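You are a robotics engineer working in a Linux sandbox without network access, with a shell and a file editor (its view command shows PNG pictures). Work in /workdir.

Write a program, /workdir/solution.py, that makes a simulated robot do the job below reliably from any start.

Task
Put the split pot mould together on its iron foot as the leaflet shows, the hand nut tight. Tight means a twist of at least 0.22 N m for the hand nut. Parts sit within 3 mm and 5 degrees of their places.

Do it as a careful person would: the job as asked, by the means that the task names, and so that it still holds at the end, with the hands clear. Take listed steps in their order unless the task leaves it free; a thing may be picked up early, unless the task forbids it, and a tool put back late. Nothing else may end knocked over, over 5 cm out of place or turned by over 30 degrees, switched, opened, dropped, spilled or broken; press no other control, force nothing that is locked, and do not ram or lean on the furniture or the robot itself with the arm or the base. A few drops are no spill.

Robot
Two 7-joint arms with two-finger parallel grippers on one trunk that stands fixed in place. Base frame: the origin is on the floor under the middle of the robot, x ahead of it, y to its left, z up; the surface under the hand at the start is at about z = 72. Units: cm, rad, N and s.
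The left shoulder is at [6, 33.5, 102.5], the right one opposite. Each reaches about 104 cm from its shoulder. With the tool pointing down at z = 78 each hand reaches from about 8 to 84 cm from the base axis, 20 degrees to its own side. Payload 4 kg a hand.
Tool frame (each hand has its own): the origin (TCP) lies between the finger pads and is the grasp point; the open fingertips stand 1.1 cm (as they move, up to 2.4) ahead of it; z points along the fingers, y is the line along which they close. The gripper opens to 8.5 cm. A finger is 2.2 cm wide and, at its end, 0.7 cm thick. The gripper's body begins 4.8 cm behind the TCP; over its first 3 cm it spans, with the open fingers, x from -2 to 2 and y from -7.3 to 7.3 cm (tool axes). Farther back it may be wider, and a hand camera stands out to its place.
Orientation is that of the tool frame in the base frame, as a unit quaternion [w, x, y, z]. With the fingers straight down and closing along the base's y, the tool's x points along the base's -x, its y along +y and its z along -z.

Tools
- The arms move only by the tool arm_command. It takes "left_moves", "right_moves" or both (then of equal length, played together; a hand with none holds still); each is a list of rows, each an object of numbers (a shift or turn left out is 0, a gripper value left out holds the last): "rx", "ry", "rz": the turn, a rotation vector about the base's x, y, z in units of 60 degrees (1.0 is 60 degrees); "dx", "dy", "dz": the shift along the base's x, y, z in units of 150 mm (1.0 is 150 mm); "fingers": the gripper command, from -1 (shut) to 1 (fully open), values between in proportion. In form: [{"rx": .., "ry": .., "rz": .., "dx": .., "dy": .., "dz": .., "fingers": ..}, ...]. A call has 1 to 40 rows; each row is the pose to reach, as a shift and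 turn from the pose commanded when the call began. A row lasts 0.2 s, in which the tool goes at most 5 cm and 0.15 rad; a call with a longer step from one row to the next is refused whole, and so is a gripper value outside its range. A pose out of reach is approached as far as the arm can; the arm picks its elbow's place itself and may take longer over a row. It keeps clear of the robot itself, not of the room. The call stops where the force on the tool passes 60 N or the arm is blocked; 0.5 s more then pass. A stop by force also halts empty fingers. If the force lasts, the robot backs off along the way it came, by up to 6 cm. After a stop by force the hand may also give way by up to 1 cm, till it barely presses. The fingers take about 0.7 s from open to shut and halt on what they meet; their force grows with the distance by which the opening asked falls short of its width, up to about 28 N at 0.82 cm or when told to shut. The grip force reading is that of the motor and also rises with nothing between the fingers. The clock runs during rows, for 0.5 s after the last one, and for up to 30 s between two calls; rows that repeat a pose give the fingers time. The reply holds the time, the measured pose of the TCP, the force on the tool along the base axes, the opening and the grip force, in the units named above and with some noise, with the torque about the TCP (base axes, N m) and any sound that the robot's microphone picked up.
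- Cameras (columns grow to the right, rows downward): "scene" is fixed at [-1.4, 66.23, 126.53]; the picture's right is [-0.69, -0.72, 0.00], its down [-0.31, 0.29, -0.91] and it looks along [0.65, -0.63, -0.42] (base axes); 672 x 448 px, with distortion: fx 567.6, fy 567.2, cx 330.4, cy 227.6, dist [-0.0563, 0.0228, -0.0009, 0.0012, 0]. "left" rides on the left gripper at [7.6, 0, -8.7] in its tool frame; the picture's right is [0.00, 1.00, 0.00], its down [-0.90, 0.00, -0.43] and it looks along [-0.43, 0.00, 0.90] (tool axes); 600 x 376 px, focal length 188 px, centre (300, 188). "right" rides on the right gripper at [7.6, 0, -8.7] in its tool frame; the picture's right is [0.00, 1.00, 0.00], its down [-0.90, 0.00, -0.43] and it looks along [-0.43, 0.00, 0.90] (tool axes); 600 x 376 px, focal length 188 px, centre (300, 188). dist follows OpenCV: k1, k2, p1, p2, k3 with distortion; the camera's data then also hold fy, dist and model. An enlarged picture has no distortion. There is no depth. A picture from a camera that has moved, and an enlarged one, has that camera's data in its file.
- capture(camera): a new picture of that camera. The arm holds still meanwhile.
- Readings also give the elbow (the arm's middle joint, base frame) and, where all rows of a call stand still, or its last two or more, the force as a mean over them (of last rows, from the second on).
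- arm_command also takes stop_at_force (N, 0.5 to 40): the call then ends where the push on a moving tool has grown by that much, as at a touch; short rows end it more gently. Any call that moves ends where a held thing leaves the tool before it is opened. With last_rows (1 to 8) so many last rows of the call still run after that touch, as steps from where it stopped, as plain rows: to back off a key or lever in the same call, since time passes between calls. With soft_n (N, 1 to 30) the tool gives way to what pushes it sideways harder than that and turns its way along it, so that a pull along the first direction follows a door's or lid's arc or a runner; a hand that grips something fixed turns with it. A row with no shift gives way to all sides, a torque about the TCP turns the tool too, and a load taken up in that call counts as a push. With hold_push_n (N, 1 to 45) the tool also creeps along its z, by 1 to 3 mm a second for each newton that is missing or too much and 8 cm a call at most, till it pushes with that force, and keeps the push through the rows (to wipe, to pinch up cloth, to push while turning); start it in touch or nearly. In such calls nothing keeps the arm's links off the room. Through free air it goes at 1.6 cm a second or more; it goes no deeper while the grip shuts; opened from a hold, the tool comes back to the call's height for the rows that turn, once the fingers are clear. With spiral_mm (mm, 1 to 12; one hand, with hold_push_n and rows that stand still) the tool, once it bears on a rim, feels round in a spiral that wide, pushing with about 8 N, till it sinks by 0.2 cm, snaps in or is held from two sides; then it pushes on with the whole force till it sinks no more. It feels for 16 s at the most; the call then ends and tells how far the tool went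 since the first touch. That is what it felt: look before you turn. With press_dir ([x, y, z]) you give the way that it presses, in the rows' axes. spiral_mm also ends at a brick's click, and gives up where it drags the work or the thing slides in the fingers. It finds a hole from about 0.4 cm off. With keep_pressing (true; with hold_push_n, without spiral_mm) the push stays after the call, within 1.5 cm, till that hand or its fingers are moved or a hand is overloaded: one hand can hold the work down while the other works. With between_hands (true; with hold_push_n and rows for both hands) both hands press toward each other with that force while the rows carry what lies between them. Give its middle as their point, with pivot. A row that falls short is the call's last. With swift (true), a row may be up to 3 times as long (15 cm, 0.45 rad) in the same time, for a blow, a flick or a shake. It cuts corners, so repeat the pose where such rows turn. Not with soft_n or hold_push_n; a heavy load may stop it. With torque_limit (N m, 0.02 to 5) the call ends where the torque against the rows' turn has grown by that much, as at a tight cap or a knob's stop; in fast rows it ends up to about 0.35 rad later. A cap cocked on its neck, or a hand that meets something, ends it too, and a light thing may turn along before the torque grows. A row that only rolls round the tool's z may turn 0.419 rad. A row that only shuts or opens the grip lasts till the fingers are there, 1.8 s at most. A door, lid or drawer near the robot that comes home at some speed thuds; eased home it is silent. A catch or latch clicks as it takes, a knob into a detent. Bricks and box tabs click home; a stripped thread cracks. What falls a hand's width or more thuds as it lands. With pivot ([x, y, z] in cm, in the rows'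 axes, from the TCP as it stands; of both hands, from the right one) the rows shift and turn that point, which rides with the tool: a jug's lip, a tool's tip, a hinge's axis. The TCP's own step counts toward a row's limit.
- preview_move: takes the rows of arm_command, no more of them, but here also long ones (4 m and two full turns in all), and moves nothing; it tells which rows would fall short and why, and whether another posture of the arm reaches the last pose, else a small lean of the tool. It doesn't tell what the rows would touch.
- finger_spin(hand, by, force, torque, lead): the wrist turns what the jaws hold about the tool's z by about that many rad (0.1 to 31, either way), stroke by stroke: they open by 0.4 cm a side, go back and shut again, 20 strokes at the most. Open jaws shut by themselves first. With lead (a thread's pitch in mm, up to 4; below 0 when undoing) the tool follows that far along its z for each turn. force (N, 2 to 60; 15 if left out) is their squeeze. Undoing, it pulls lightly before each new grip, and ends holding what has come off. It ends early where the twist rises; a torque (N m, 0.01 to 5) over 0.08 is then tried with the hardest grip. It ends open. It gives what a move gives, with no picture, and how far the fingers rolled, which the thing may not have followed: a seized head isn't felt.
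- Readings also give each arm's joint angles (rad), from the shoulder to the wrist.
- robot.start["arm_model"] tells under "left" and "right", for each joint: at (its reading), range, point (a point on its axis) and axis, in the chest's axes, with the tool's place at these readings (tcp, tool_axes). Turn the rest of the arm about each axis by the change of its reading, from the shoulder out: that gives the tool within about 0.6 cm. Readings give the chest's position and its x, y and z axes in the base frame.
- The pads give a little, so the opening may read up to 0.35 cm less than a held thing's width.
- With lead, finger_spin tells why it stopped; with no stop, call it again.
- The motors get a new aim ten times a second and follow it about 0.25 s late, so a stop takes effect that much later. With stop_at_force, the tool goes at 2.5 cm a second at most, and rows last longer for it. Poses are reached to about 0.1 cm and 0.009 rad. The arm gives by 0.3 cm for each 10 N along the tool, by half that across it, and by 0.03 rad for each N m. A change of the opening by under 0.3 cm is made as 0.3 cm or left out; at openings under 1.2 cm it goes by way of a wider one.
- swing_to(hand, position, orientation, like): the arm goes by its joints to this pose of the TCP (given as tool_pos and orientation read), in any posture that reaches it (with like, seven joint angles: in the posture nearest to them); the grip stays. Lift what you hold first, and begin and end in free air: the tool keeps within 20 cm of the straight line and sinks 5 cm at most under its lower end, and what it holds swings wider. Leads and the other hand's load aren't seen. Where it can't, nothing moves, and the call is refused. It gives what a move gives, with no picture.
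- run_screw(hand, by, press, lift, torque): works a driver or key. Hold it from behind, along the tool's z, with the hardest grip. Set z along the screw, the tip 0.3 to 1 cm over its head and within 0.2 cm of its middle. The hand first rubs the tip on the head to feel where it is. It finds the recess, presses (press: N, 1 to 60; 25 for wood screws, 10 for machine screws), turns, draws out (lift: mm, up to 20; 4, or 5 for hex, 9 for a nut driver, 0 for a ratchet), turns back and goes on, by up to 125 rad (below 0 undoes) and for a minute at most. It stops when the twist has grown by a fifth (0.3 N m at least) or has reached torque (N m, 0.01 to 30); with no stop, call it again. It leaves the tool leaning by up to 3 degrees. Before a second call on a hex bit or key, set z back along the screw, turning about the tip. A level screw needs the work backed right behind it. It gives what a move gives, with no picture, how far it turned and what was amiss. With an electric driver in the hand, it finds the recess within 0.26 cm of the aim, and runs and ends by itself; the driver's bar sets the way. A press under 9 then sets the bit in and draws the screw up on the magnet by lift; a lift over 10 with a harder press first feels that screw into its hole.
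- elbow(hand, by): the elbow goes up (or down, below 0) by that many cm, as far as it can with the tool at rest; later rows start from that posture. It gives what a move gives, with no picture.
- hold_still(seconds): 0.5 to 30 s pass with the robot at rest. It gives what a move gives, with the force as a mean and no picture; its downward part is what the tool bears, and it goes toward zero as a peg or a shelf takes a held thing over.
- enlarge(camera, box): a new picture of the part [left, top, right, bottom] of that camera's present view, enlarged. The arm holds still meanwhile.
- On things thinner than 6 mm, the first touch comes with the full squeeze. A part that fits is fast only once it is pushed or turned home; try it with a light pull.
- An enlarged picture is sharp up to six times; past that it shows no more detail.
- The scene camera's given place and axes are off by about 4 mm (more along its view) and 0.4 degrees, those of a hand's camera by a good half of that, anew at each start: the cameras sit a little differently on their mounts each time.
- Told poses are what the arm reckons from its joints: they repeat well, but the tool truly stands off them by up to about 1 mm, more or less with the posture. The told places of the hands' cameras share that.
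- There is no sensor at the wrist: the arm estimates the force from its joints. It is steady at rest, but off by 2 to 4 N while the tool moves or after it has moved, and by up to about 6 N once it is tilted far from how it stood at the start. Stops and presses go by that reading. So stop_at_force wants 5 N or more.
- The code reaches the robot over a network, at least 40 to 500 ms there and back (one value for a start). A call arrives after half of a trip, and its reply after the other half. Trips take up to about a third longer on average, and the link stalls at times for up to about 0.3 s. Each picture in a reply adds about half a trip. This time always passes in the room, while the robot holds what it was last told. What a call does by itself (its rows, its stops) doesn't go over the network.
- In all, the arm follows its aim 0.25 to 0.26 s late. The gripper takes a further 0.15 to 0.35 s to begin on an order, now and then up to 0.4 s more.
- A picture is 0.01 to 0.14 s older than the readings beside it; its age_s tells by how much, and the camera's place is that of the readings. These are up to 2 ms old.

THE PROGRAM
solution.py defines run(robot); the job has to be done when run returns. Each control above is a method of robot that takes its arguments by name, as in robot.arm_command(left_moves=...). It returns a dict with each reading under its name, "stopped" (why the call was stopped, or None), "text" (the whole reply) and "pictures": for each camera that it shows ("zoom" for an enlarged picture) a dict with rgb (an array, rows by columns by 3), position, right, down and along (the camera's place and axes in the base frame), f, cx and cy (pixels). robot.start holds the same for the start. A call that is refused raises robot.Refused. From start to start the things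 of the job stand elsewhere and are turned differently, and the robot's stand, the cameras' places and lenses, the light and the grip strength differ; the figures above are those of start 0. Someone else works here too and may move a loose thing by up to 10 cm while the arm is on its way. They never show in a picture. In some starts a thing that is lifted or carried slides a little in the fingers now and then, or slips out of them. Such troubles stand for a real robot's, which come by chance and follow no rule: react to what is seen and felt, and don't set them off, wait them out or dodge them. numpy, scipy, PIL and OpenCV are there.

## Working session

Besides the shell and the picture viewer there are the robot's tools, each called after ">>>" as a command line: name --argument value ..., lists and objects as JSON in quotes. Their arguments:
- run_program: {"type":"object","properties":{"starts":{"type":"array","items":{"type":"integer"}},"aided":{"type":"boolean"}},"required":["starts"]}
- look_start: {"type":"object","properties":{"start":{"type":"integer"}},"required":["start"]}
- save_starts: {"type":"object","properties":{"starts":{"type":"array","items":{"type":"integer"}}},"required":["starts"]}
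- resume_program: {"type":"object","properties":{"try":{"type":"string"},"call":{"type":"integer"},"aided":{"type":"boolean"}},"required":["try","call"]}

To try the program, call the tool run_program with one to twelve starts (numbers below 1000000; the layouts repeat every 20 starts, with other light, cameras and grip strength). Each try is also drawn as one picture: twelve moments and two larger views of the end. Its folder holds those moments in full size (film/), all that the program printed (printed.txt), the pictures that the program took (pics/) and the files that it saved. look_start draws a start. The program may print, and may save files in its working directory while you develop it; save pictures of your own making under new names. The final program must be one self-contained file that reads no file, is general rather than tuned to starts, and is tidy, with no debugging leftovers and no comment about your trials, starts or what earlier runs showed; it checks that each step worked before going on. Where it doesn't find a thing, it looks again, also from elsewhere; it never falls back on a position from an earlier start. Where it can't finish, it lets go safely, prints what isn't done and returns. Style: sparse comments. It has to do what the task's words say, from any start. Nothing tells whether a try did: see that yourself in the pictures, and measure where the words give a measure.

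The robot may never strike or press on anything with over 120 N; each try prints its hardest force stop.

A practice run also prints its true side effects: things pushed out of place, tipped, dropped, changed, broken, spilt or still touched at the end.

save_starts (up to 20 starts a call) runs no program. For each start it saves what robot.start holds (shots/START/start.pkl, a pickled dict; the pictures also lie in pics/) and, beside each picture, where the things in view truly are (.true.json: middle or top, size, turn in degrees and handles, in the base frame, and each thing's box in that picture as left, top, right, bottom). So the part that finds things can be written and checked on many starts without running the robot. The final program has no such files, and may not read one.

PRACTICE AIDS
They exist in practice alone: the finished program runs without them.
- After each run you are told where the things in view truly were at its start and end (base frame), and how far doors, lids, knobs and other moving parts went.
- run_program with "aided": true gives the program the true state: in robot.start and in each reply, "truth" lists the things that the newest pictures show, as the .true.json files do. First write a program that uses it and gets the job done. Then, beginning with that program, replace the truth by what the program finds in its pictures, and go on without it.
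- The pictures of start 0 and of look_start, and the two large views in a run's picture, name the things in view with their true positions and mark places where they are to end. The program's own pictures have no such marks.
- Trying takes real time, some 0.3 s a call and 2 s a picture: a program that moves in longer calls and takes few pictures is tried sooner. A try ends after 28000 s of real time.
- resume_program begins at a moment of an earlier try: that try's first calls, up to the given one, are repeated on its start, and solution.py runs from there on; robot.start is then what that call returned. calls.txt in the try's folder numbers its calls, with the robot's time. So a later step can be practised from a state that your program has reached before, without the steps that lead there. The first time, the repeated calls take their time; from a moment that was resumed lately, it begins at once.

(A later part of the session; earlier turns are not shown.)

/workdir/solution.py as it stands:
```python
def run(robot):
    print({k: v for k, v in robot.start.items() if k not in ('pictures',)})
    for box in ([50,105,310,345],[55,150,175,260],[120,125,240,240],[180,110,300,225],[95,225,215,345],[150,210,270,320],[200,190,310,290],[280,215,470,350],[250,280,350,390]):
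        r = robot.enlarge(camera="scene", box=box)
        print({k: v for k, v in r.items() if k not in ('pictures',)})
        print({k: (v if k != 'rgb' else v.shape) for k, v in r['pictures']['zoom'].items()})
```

View /tmp/m_scene_0.png

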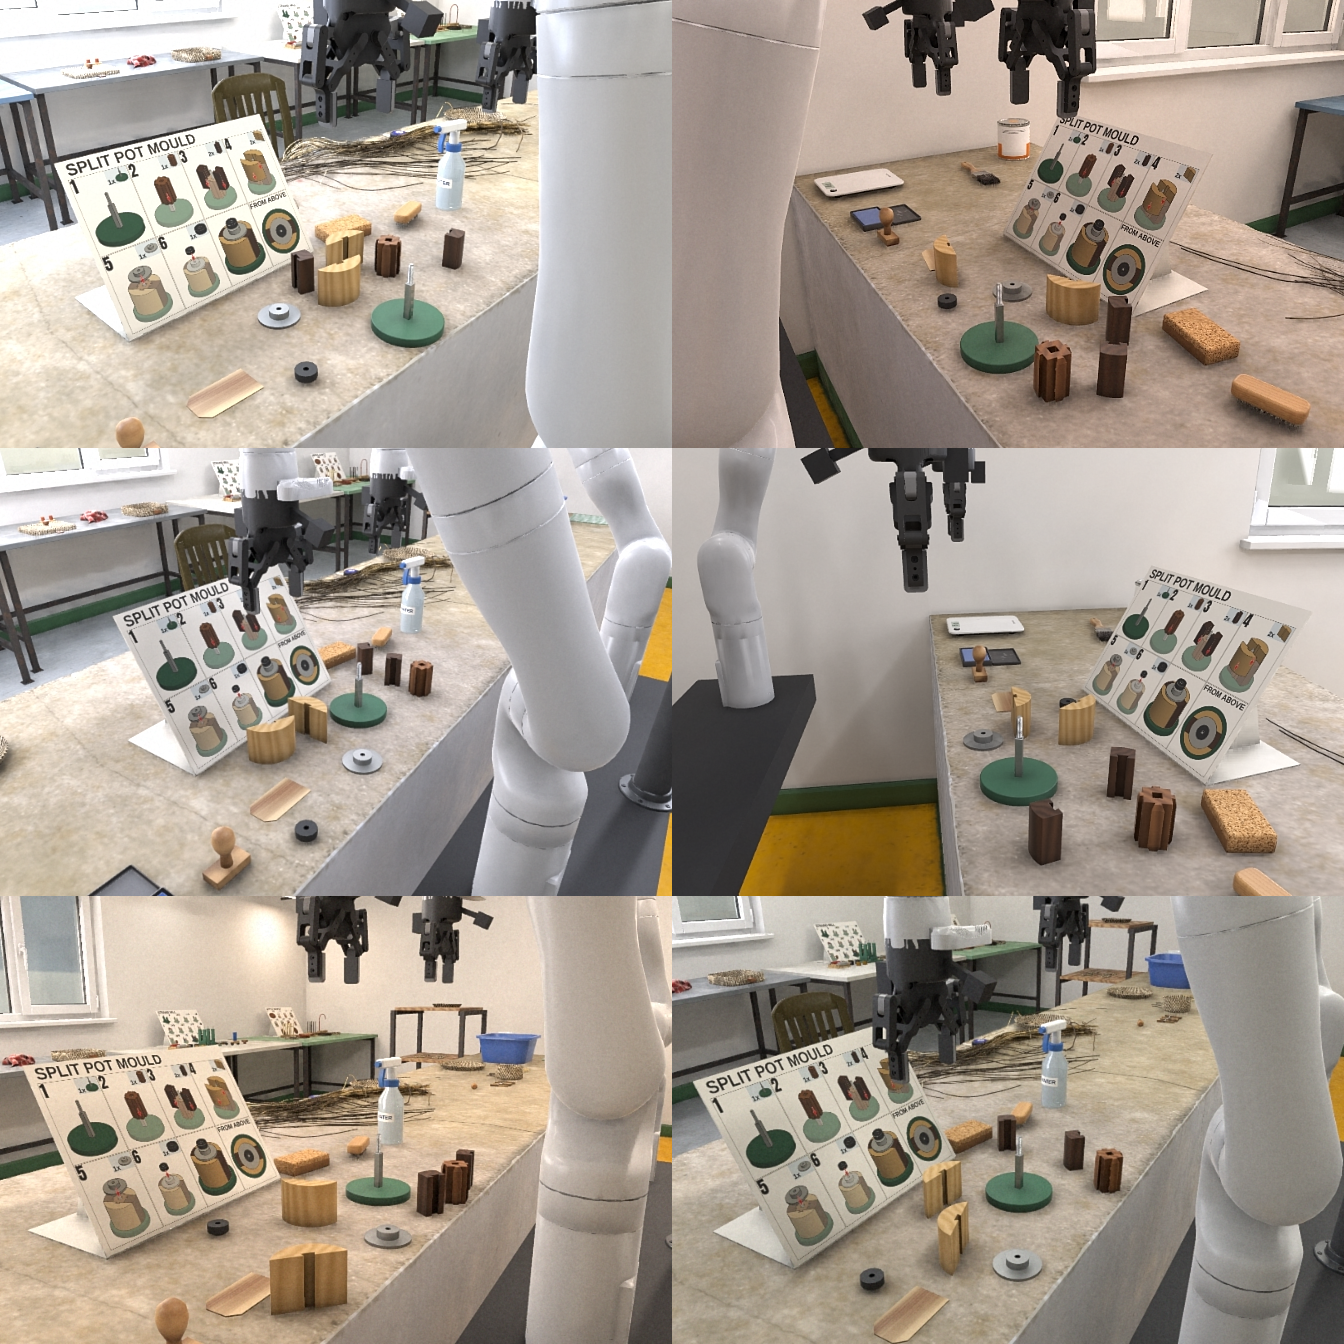

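View /tmp/m_scene_6.png

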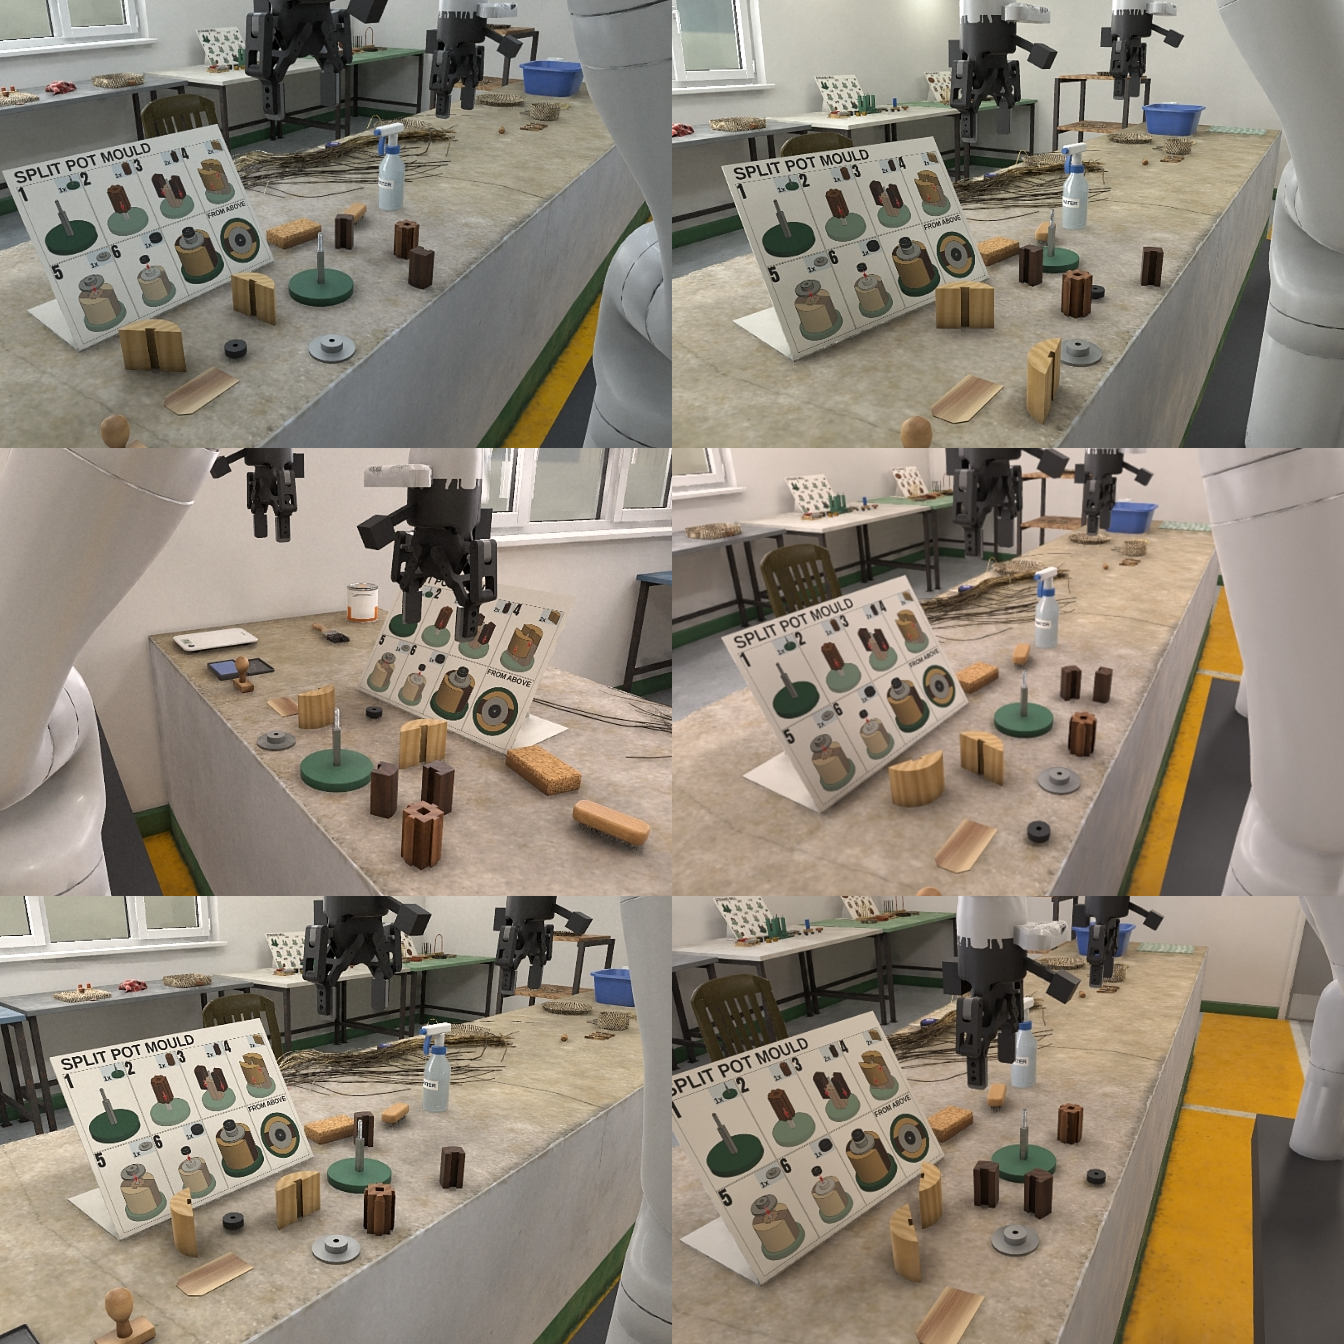

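View /tmp/m_scene_12.png

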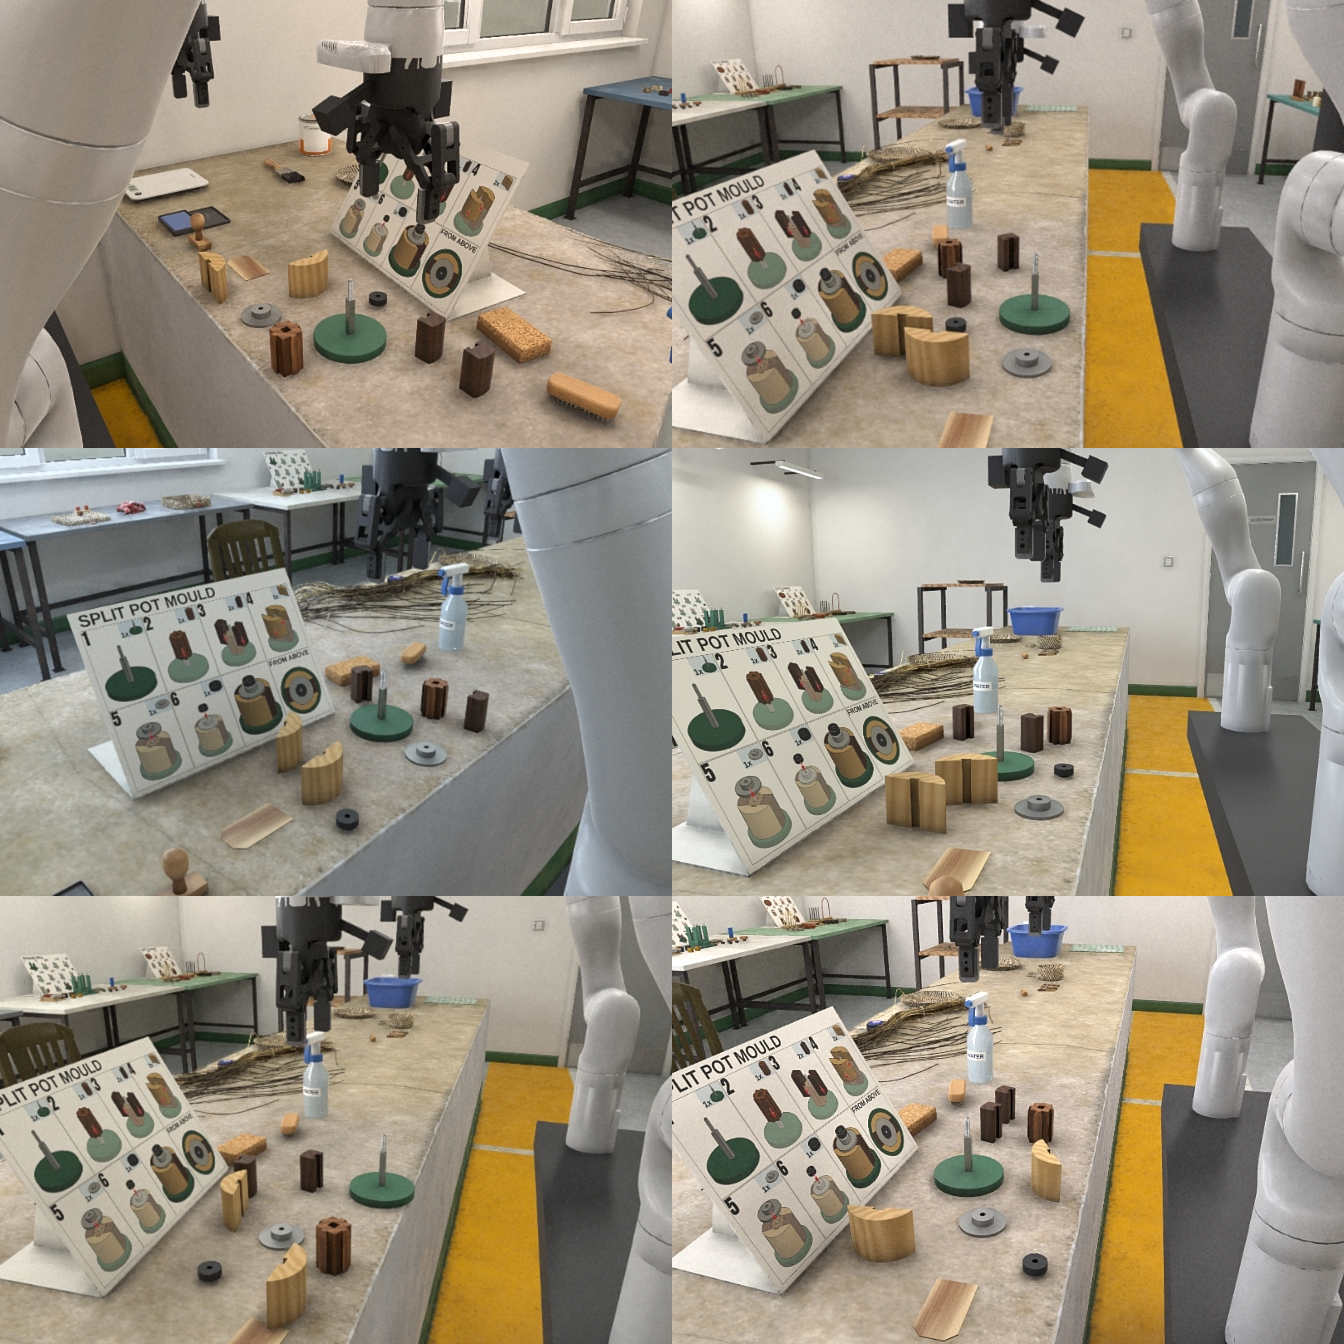

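View /tmp/m_left_6.png

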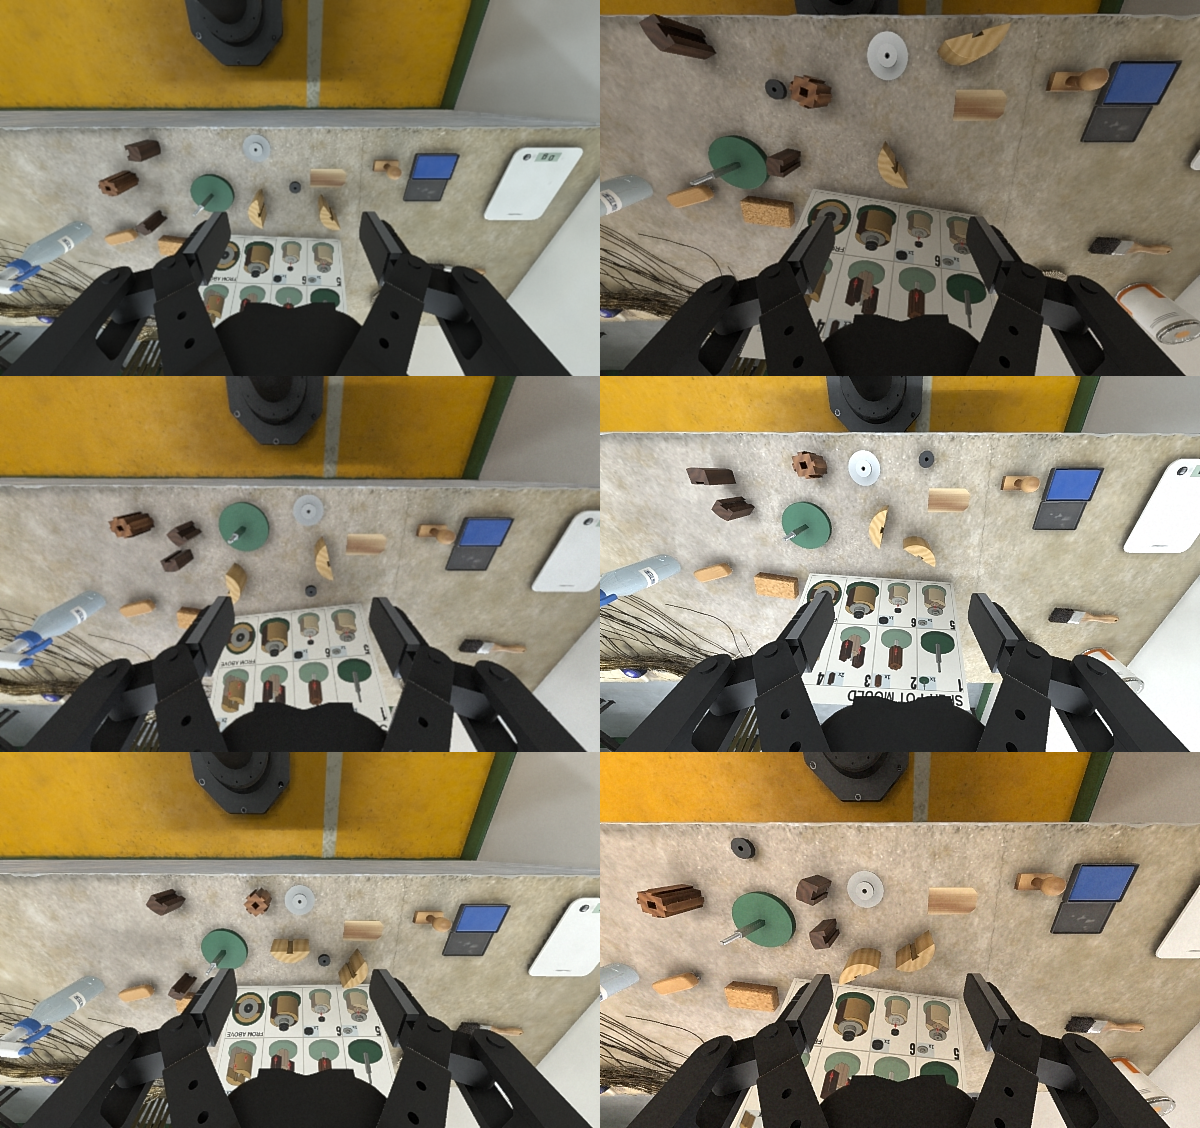

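```bash
mkdir -p /workdir/dev && cd /workdir/dev && cat > base0.py <<'EOF'
import numpy as np, pickle, time
from scipy.spatial.transform import Rotation as Rot
DOWN = np.diag([-1., 1., -1.])
def rz(a):
    c, s = np.cos(a), np.sin(a)
    return np.array([[c, -s, 0], [s, c, 0], [0, 0, 1.]])
class Bot:
    def __init__(s, robot):
        s.r = robot; s.last = dict(robot.start); s.log = []
    def upd(s, rep):
        s.last.update({k: v for k, v in rep.items()}); return rep
    def pose(s, h):
        w, x, y, z = s.last[h + '_orientation']
        return np.array(s.last[h + '_tool_pos'], float), Rot.from_quat([x, y, z, w]).as_matrix()
    def move(s, h, p, R=None, fingers=None, step=4.0, astep=0.13, **kw):
        p0, R0 = s.pose(h)
        d = np.array(p, float) - p0
        rv = Rot.from_matrix(R @ R0.T).as_rotvec() if R is not None else np.zeros(3)
        n = max(1, int(np.ceil(max(np.linalg.norm(d) / step, np.linalg.norm(rv) / astep))))
        rows = []
        for i in range(1, n + 1):
            t = i / n
            row = dict(zip(('dx', 'dy', 'dz'), map(float, d * t / 15)))
            row.update(zip(('rx', 'ry', 'rz'), map(float, rv * t / (np.pi / 3))))
            if fingers is not None: row['fingers'] = fingers
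            rows.append(row)
        return s.upd(s.r.arm_command(**{h + '_moves': rows}, **kw))
    def cam(s, h):
        p, R = s.pose(h)
        a = np.radians(25.6)
        return p + R @ [7.6, 0, -8.7], np.array([R @ [0, 1, 0], R @ [-np.cos(a), 0, -np.sin(a)], R @ [-np.sin(a), 0, np.cos(a)]])
    def zoom(s, h, P, z=4.0, tag=''):
        c, M = s.cam(h)
        q = M @ (np.array(P) - c)
        u, v = 300 + 188.4 * q[0] / q[2], 188 + 188.4 * q[1] / q[2]
        w, hh = 300 / z, 188 / z
        u = np.clip(u, w, 600 - w); v = np.clip(v, hh, 376 - hh)
        rep = s.r.enlarge(camera=h, box=[float(u - w), float(v - hh), float(u + w), float(v + hh)])
        pic = rep['pictures']['zoom']
        s.log.append(dict(pic=pic, hand=h, pose=s.pose(h), tag=tag, q=s.last[h + '_joint angles']))
        return pic
EOF
cat > e1.py <<'EOF'
def run(robot):
    b = Bot(robot)
    T = robot.start['truth']
    h = 'right'
    r = b.move('left', [35, 40, 112], DOWN)
    print(r['text']); print(r['pictures'].keys())
    for i, t in enumerate(T[:8]):
        c = np.array(t['centre']); top = t['foot_top_z'][1]
        if c[1] > 10 and h == 'right':
            b.move(h, [40, -30, 105], DOWN); h = 'left'
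        for dx, dy in ((7.6, 0), (-2, 0), (4, 7)):
            z = max(top + 6, 86)
            b.move(h, [min(c[0] + dx, 68), c[1] + dy, z], DOWN)
            b.zoom(h, [c[0], c[1], (top + c[2]) / 2], z=3 if t['size'][1] > 8 or dx != 7.6 else 5, tag=t['name'])
            print(t['name'], b.last[h + '_tool_pos'], b.last[h + '_joint angles'], b.last['time'])
    pickle.dump(b.log, open('log.pkl', 'wb'))
EOF
cat base0.py e1.py > ../solution.py
```

```text
(no output)
```

>>> run_program --starts '[17]' --aided true

```text
start 17: the program ran to its end; ended at 64 s after 50 calls; force stops 0; side effects: none; picture: runs/003_start17/film.png
truly, at the start (base frame, cm): iron mould foot middle [49.3, 3.0, 77.8], turned 97.0 degrees; dovetailed core middle [40.1, -14.5, 75.5], turned -4.0 degrees; wide mould cheek middle [36.6, 3.6, 75.5], turned 29.0 degrees; wide mould cheek middle [55.2, 26.2, 75.5], turned 97.0 degrees; narrow mould cheek middle [49.7, -12.9, 75.5], turned -16.0 degrees; narrow mould cheek middle [49.1, -22.0, 75.5], turned -16.0 degrees; clamp plate middle [43.4, 15.4, 72.8], turned -79.0 degrees; hand nut middle [33.7, 24.3, 72.8], turned 152.0 degrees; trigger of the sprayer middle [61.2, -40.1, 89.1], turned to -0.0 degrees (shut 0.0, open 20.0); spray head of the water sprayer middle [60.8, -42.3, 83.1], turned -100.0 degrees; blank plywood tag middle [43.0, 34.0, 72.1], turned -90.0 degrees; leaflet middle [72.4, 15.6, 85.3], turned -93.0 degrees; small bristle brush middle [62.0, -30.0, 73.7], turned 105.0 degrees
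truly, at the end (base frame, cm): iron mould foot middle [49.3, 3.0, 77.8], turned 97.0 degrees; dovetailed core middle [40.1, -14.5, 75.5], turned -4.0 degrees; wide mould cheek middle [36.6, 3.6, 75.5], turned 29.0 degrees; wide mould cheek middle [55.2, 26.2, 75.5], turned 97.0 degrees; narrow mould cheek middle [49.7, -12.9, 75.5], turned -16.0 degrees; narrow mould cheek middle [49.1, -22.0, 75.5], turned -16.0 degrees; clamp plate middle [43.4, 15.4, 72.8], turned -79.0 degrees; hand nut middle [33.7, 24.3, 72.8], turned 152.0 degrees; blank plywood tag middle [43.0, 34.0, 72.1], turned -90.0 degrees; rubber stamp middle [39.0, 49.0, 75.9], turned 90.0 degrees; spray head of the water sprayer middle [60.8, -42.3, 83.1], turned -100.0 degrees; trigger of the sprayer middle [61.2, -40.1, 89.1], turned to -0.0 degrees (shut 0.0, open 20.0); ink pad middle [43.0, 62.0, 72.8], turned -90.0 degrees; water sprayer middle [60.5, -44.0, 79.8], turned -100.0 degrees; leaflet middle [72.4, 15.6, 85.3], turned -93.0 degrees; small bristle brush middle [62.0, -30.0, 73.7], turned 105.0 degrees
truly, parts that move: trigger of the sprayer turns from 0 (shut) to 20 (open) degrees: -0 at the start, -0 to -0 on the way, -0 at the end
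nt angles: [-0.262, 0.26, -0.841, 1.426, 0.192, 1.539, 2.573]
right_elbow: [15.81, -36.4, 143.3]
left joints allow a turn about the tool's z of: [0.873, -6.283]
chest position: [0.01, 0.0, 102.49]
chest axes: [[1.0, 0.0, 0.0], [0.0, 1.0, 0.0], [0.0, 0.0, 1.0]]
dict_keys([])
iron mould foot [56.9, 3.0, 89.61] [0.365, 0.96, -0.648, 0.967, 0.529, 1.36, 2.244] 6.0
iron mould foot [47.29, 2.95, 89.64] [0.363, 0.792, -0.675, 1.342, 0.504, 1.176, 2.059] 8.2
iron mould foot [53.35, 10.01, 89.47] [0.515, 1.0, -0.634, 0.873, 0.529, 1.4, 2.149] 10.2
dovetailed core [47.6, -14.47, 86.11] [-0.037, 0.674, -0.703, 1.737, 0.527, 0.925, 2.257] 12.9
dovetailed core [38.1, -14.53, 86.0] [-0.01, 0.532, -0.738, 2.012, 0.506, 0.787, 2.112] 14.9
dovetailed core [44.17, -7.45, 85.94] [0.147, 0.689, -0.698, 1.712, 0.527, 0.946, 2.087] 16.9
wide mould cheek [44.23, 3.61, 85.96] [0.394, 0.805, -0.668, 1.463, 0.541, 1.061, 1.967] 18.9
wide mould cheek [34.48, 3.55, 86.06] [0.475, 0.682, -0.686, 1.712, 0.527, 0.932, 1.77] 20.8
wide mould cheek [40.71, 10.64, 85.96] [0.555, 0.864, -0.661, 1.332, 0.532, 1.131, 1.869] 22.7
wide mould cheek [62.78, 26.28, 86.05] [-0.311, 0.981, -0.935, 1.272, 0.78, 1.257, 2.51] 30.5
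wide mould cheek [53.17, 26.2, 86.06] [-0.428, 0.838, -0.993, 1.651, 0.775, 1.096, 2.356] 32.6
wide mould cheek [59.23, 33.13, 86.0] [-0.496, 0.925, -0.967, 1.442, 0.791, 1.189, 2.56] 35.3
narrow mould cheek [57.33, -12.88, 85.95] [0.555, 1.208, -0.819, 0.571, 0.754, 1.529, 2.178] 39.1
narrow mould cheek [47.66, -13.03, 85.9] [0.496, 1.058, -0.88, 1.037, 0.756, 1.339, 1.906] 41.8
narrow mould cheek [53.72, -5.83, 86.04] [0.333, 1.04, -0.88, 1.073, 0.754, 1.318, 2.028] 43.7
narrow mould cheek [56.06, -18.94, 85.96] [0.799, 1.377, -0.78, 0.026, 0.778, 1.744, 2.325] 46.6
narrow mould cheek [47.12, -21.96, 85.98] [0.745, 1.196, -0.812, 0.602, 0.749, 1.51, 1.972] 48.9
narrow mould cheek [53.12, -15.03, 86.07] [0.565, 1.168, -0.86, 0.705, 0.771, 1.478, 2.059] 51.0
clamp plate [50.94, 15.34, 86.0] [-0.183, 0.836, -0.965, 1.63, 0.754, 1.087, 2.147] 54.0
clamp plate [41.45, 15.5, 85.94] [-0.199, 0.688, -0.998, 1.936, 0.737, 0.93, 1.969] 56.0
clamp plate [47.38, 22.37, 86.01] [-0.384, 0.764, -1.016, 1.817, 0.757, 1.016, 2.197] 58.0
hand nut [41.33, 24.25, 85.98] [-0.473, 0.656, -1.054, 2.032, 0.754, 0.899, 2.14] 59.8
hand nut [31.65, 24.35, 86.03] [-0.539, 0.499, -1.148, 2.3, 0.698, 0.756, 2.032] 61.7
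hand nut [37.76, 31.3, 86.01] [-0.757, 0.607, -1.133, 2.162, 0.749, 0.85, 2.295] 63.9
```

```bash
cd /workdir; head -30 runs/003_start17/printed.txt; ls runs/003_start17 runs/003_start17/pics | head -30; cat > dev/mont.py <<'EOF'
import sys, cv2, numpy as np
def mont(ims, cols, out):
    h = max(i.shape[0] for i in ims); w = max(i.shape[1] for i in ims)
    ims = [cv2.copyMakeBorder(i, 0, h - i.shape[0], 0, w - i.shape[1], cv2.BORDER_CONSTANT) for i in ims]
    while len(ims) % cols: ims.append(np.zeros_like(ims[0]))
    cv2.imwrite(out, np.vstack([np.hstack(ims[i:i + cols]) for i in range(0, len(ims), cols)]))
if __name__ == '__main__':
    mont([cv2.imread(f) for f in sys.argv[3:]], int(sys.argv[2]), sys.argv[1])
EOF
P=$(ls runs/003_start17/pics/*zoom.png); python3 dev/mont.py /tmp/m1.png 3 $(echo $P | cut -d' ' -f1-12); python3 dev/mont.py /tmp/m2.png 3 $(echo $P | cut -d' ' -f13-24)
```

```text
time: 3.2
left_tool_pos: [35.01, 40.07, 111.97]
left_orientation: [0.002, -0.001, 1.0, -0.002]
left_contact_force: [-0.2, -1.0, -1.3]
left_moment: [0.17, 0.13, -0.02]
left_width: 8.51
left_finger_force: 0.1
left_joint angles: [-1.641, 0.311, -1.772, 1.634, 0.302, 1.567, 3.0]
left_elbow: [3.8, 45.22, 142.7]
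right_tool_pos: [41.95, -18.85, 111.46]
right_orientation: [0.0, 0.0, 1.0, 0.001]
right_contact_force: [0.2, 0.1, 0.0]
right_moment: [-0.05, 0.04, 0.05]
right_width: 8.51
right_finger_force: 0.1
right_joint angles: [-0.262, 0.26, -0.841, 1.426, 0.192, 1.539, 2.573]
right_elbow: [15.81, -36.4, 143.3]
left joints allow a turn about the tool's z of: [0.873, -6.283]
chest position: [0.01, 0.0, 102.49]
chest axes: [[1.0, 0.0, 0.0], [0.0, 1.0, 0.0], [0.0, 0.0, 1.0]]
dict_keys([])
iron mould foot [56.9, 3.0, 89.61] [0.365, 0.96, -0.648, 0.967, 0.529, 1.36, 2.244] 6.0
iron mould foot [47.29, 2.95, 89.64] [0.363, 0.792, -0.675, 1.342, 0.504, 1.176, 2.059] 8.2
iron mould foot [53.35, 10.01, 89.47] [0.515, 1.0, -0.634, 0.873, 0.529, 1.4, 2.149] 10.2
dovetailed core [47.6, -14.47, 86.11] [-0.037, 0.674, -0.703, 1.737, 0.527, 0.925, 2.257] 12.9
dovetailed core [38.1, -14.53, 86.0] [-0.01, 0.532, -0.738, 2.012, 0.506, 0.787, 2.112] 14.9
dovetailed core [44.17, -7.45, 85.94] [0.147, 0.689, -0.698, 1.712, 0.527, 0.946, 2.087] 16.9
wide mould cheek [44.23, 3.61, 85.96] [0.394, 0.805, -0.668, 1.463, 0.541, 1.061, 1.967] 18.9
wide mould cheek [34.48, 3.55, 86.06] [0.475, 0.682, -0.686, 1.712, 0.527, 0.932, 1.77] 20.8
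wide mould cheek [40.71, 10.64, 85.96] [0.555, 0.864, -0.661, 1.332, 0.532, 1.131, 1.869] 22.7
runs/003_start17:
calls.txt
film
film.png
log.pkl
pics
printed.txt
solution.py

runs/003_start17/pics:
000_left.json
000_left.png
000_right.json
000_right.png
000_scene.json
000_scene.png
004_zoom.json
004_zoom.png
006_zoom.json
006_zoom.png
008_zoom.json
008_zoom.png
011_zoom.json
011_zoom.png
013_zoom.json
013_zoom.png
015_zoom.json
015_zoom.png
018_zoom.json
018_zoom.png
```

View /tmp/m1.png

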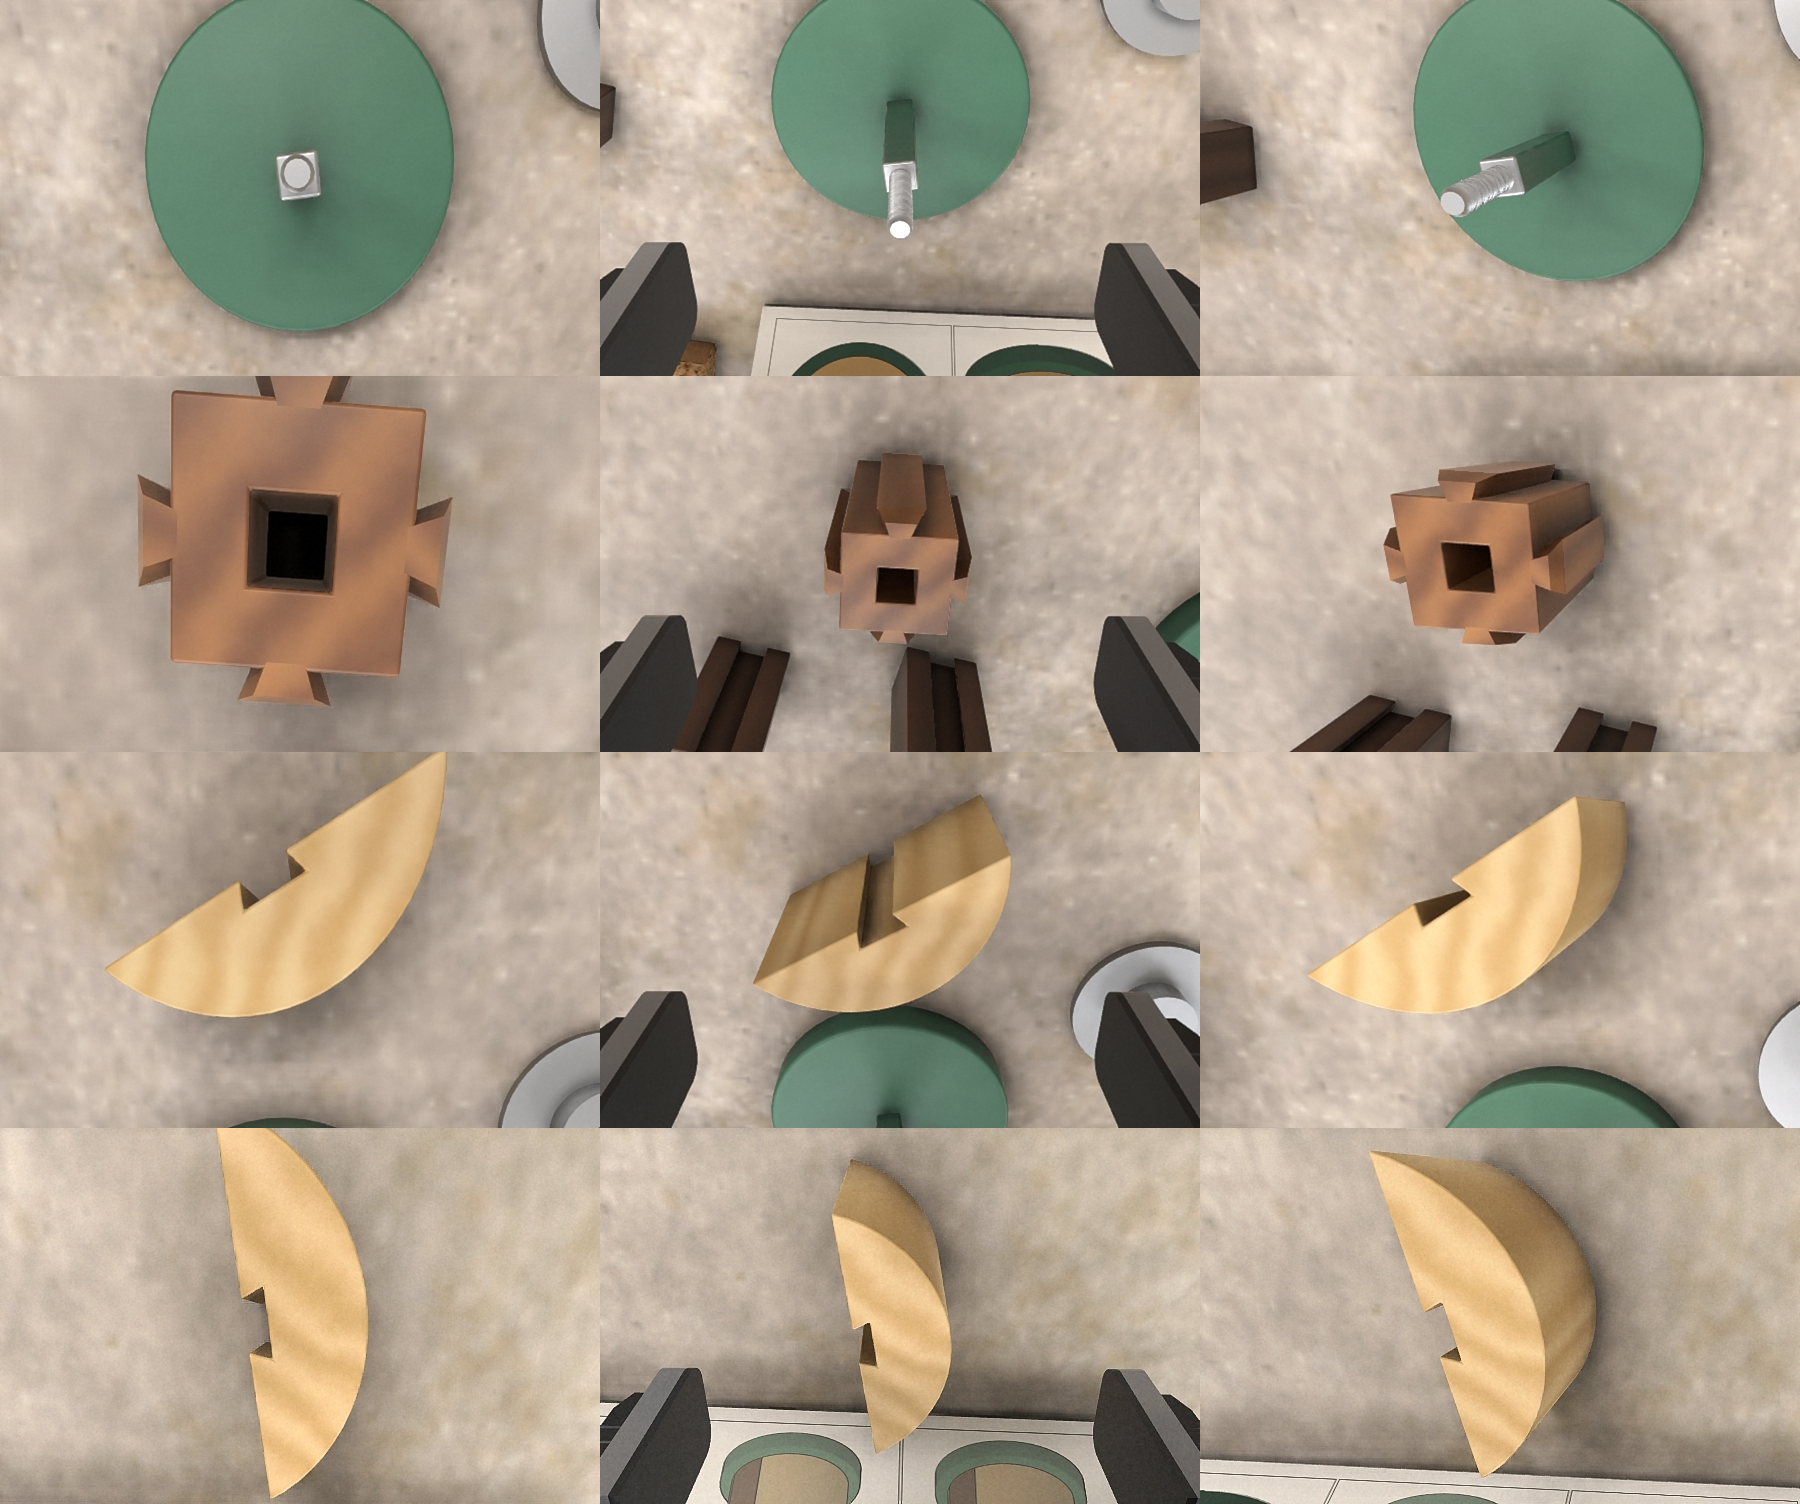

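View /tmp/m2.png

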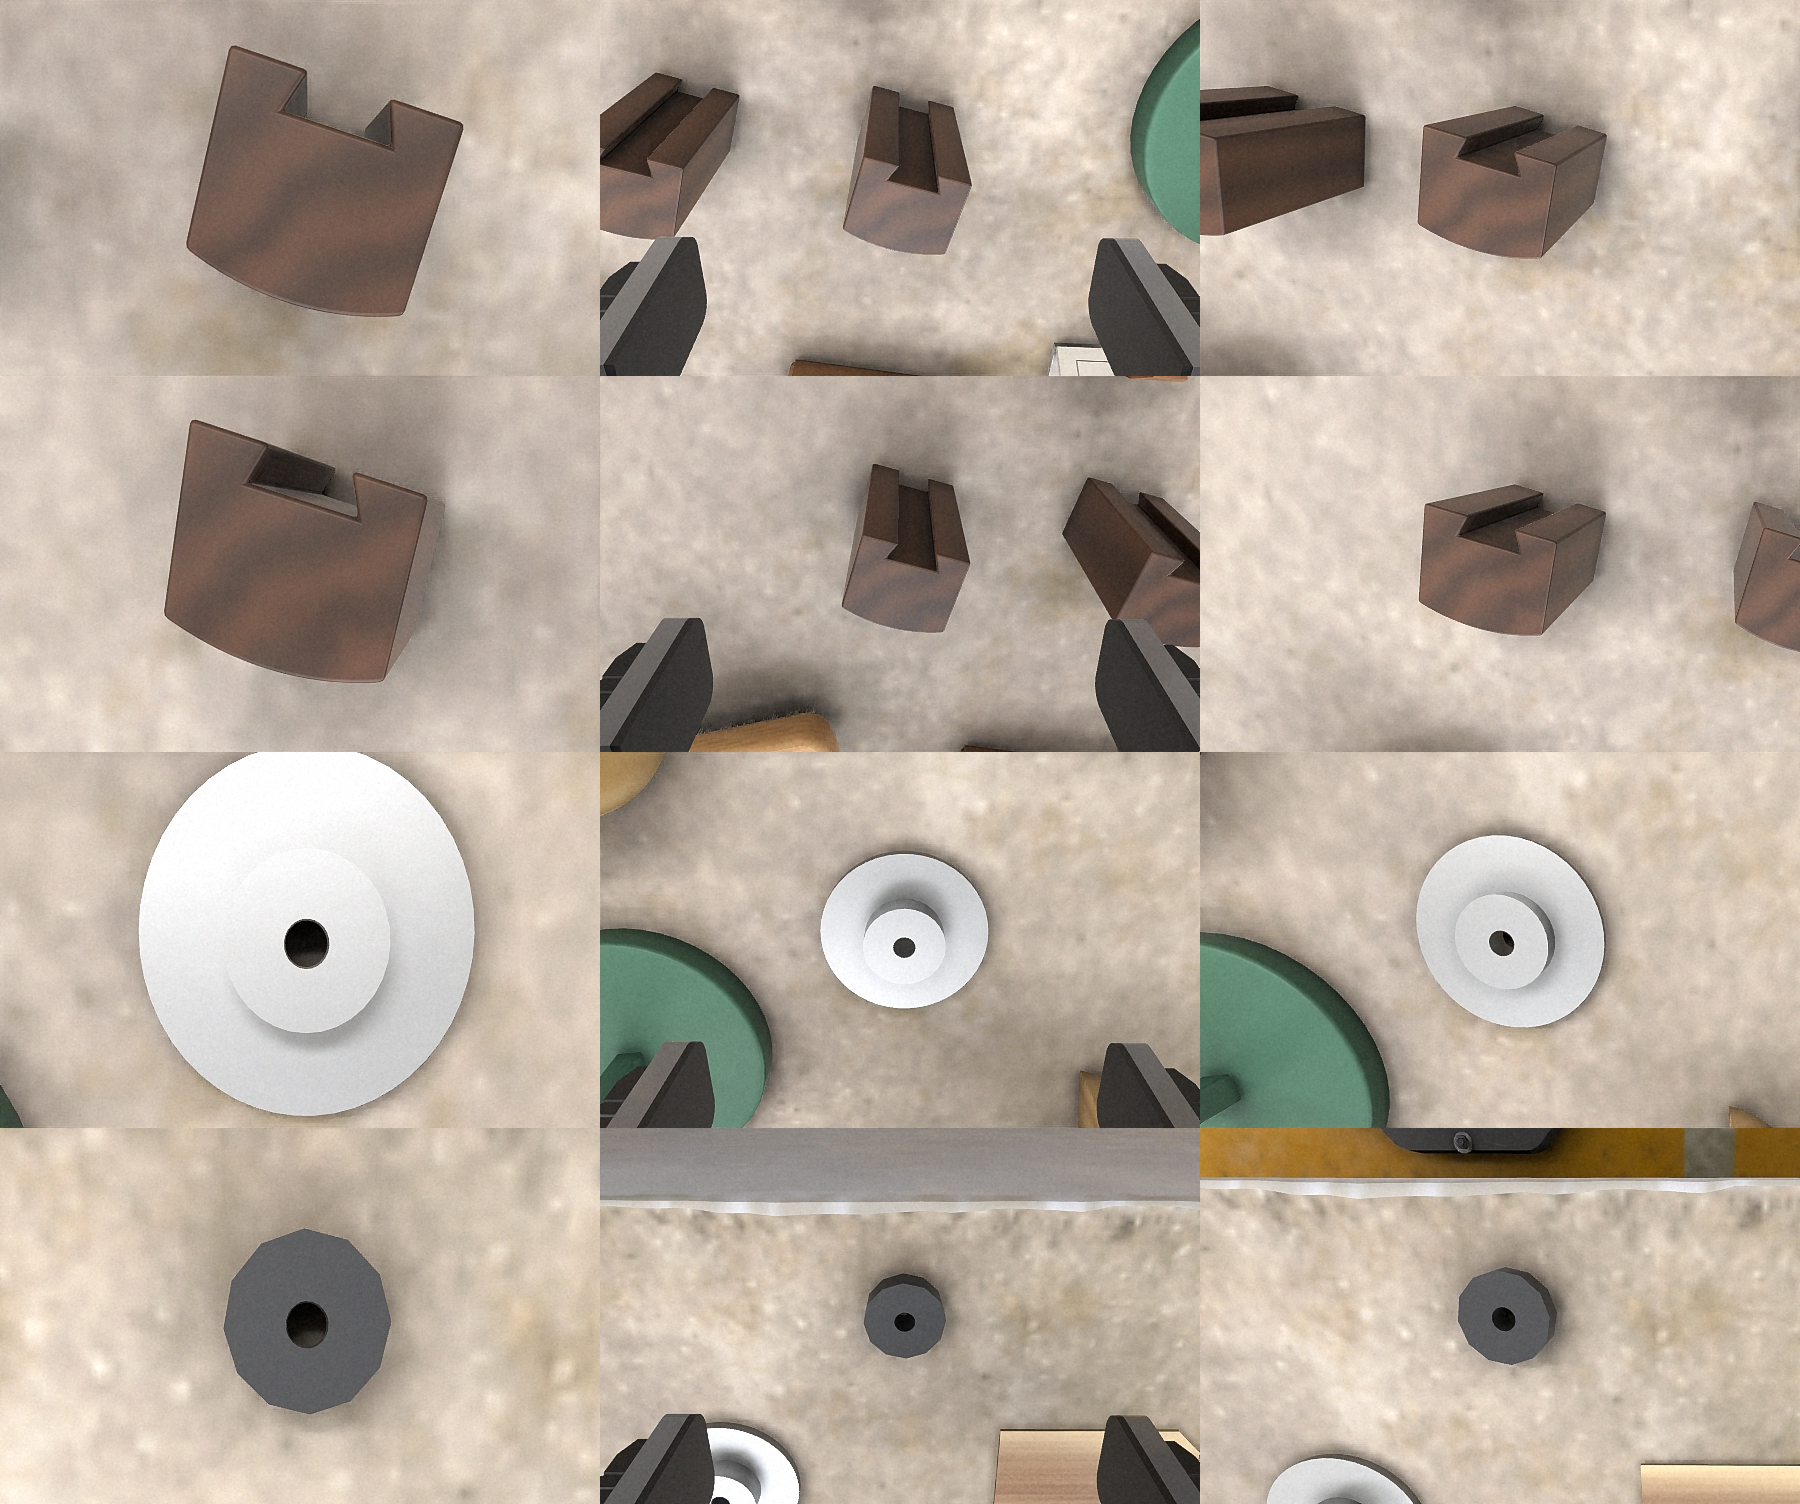

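```bash
cd /workdir; cat > /tmp/r.py <<'EOF'
import pickle, numpy as np, cv2, sys
sys.path.insert(0,'dev'); from mont import mont
L = pickle.load(open('runs/003_start17/log.pkl','rb'))
def rect(pic, c, yaw, z, half, n=800):
    g = (np.arange(n)+.5)/n*2*half-half
    X, Y = np.meshgrid(g, -g)
    a = np.radians(yaw)
    P = np.stack([c[0]+X*np.cos(a)-Y*np.sin(a), c[1]+X*np.sin(a)+Y*np.cos(a), 0*X+z],-1)-pic['position']
    d = P@pic['along']
    u = pic['cx']+pic['f']*(P@pic['right'])/d; v = pic['cy']+pic['f']*(P@pic['down'])/d
    im = cv2.remap(pic['rgb'][...,::-1].copy(), u.astype('f4')-.5, v.astype('f4')-.5, cv2.INTER_CUBIC)
    return im
print({k:v for k,v in L[3]['pic'].items() if k!='rgb'}, L[3]['pose'])
print({k:v for k,v in L[12]['pic'].items() if k!='rgb'}, L[12]['pose'])
ims=[rect(L[3]['pic'],[40.1,-14.5],-4,79,2.8,840), rect(L[12]['pic'],[49.7,-12.9],-16,79,2.8,840), rect(L[0]['pic'],[49.3,3],97,80.3,1.4,840), rect(L[9]['pic'],[55.2,26.2],97,79,5.6,840)]
mont(ims,2,'/tmp/r1.png')
EOF
python3 /tmp/r.py
```

```text
{'position': array([ 40.  , -14.46,  94.76]), 'right': array([8.e-04, 1.e+00, 6.e-04]), 'down': array([ 0.9022, -0.001 ,  0.4313]), 'along': array([ 4.313e-01,  2.000e-04, -9.022e-01]), 'f': 942.2, 'cx': 303.0, 'cy': 635.0, 'age_s': 0.018} (array([ 47.6 , -14.47,  86.11]), array([[-0.99999   , -0.00200798,  0.00399596],
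       [-0.00199198,  0.99999   ,  0.00400396],
       [-0.00400396,  0.00399596, -0.999984  ]]))
{'position': array([ 49.71, -12.83,  94.65]), 'right': array([-1.0e-04,  1.0e+00, -1.9e-03]), 'down': array([0.9027, 0.001 , 0.4302]), 'along': array([ 0.4302, -0.0017, -0.9028]), 'f': 942.2, 'cx': 302.5, 'cy': 642.5, 'age_s': 0.016} (array([ 57.33, -12.88,  85.95]), array([[-0.99999   , -0.00400594,  0.00198797],
       [-0.00399394,  0.999974  ,  0.00600392],
       [-0.00201197,  0.00599592, -0.99998   ]]))
```

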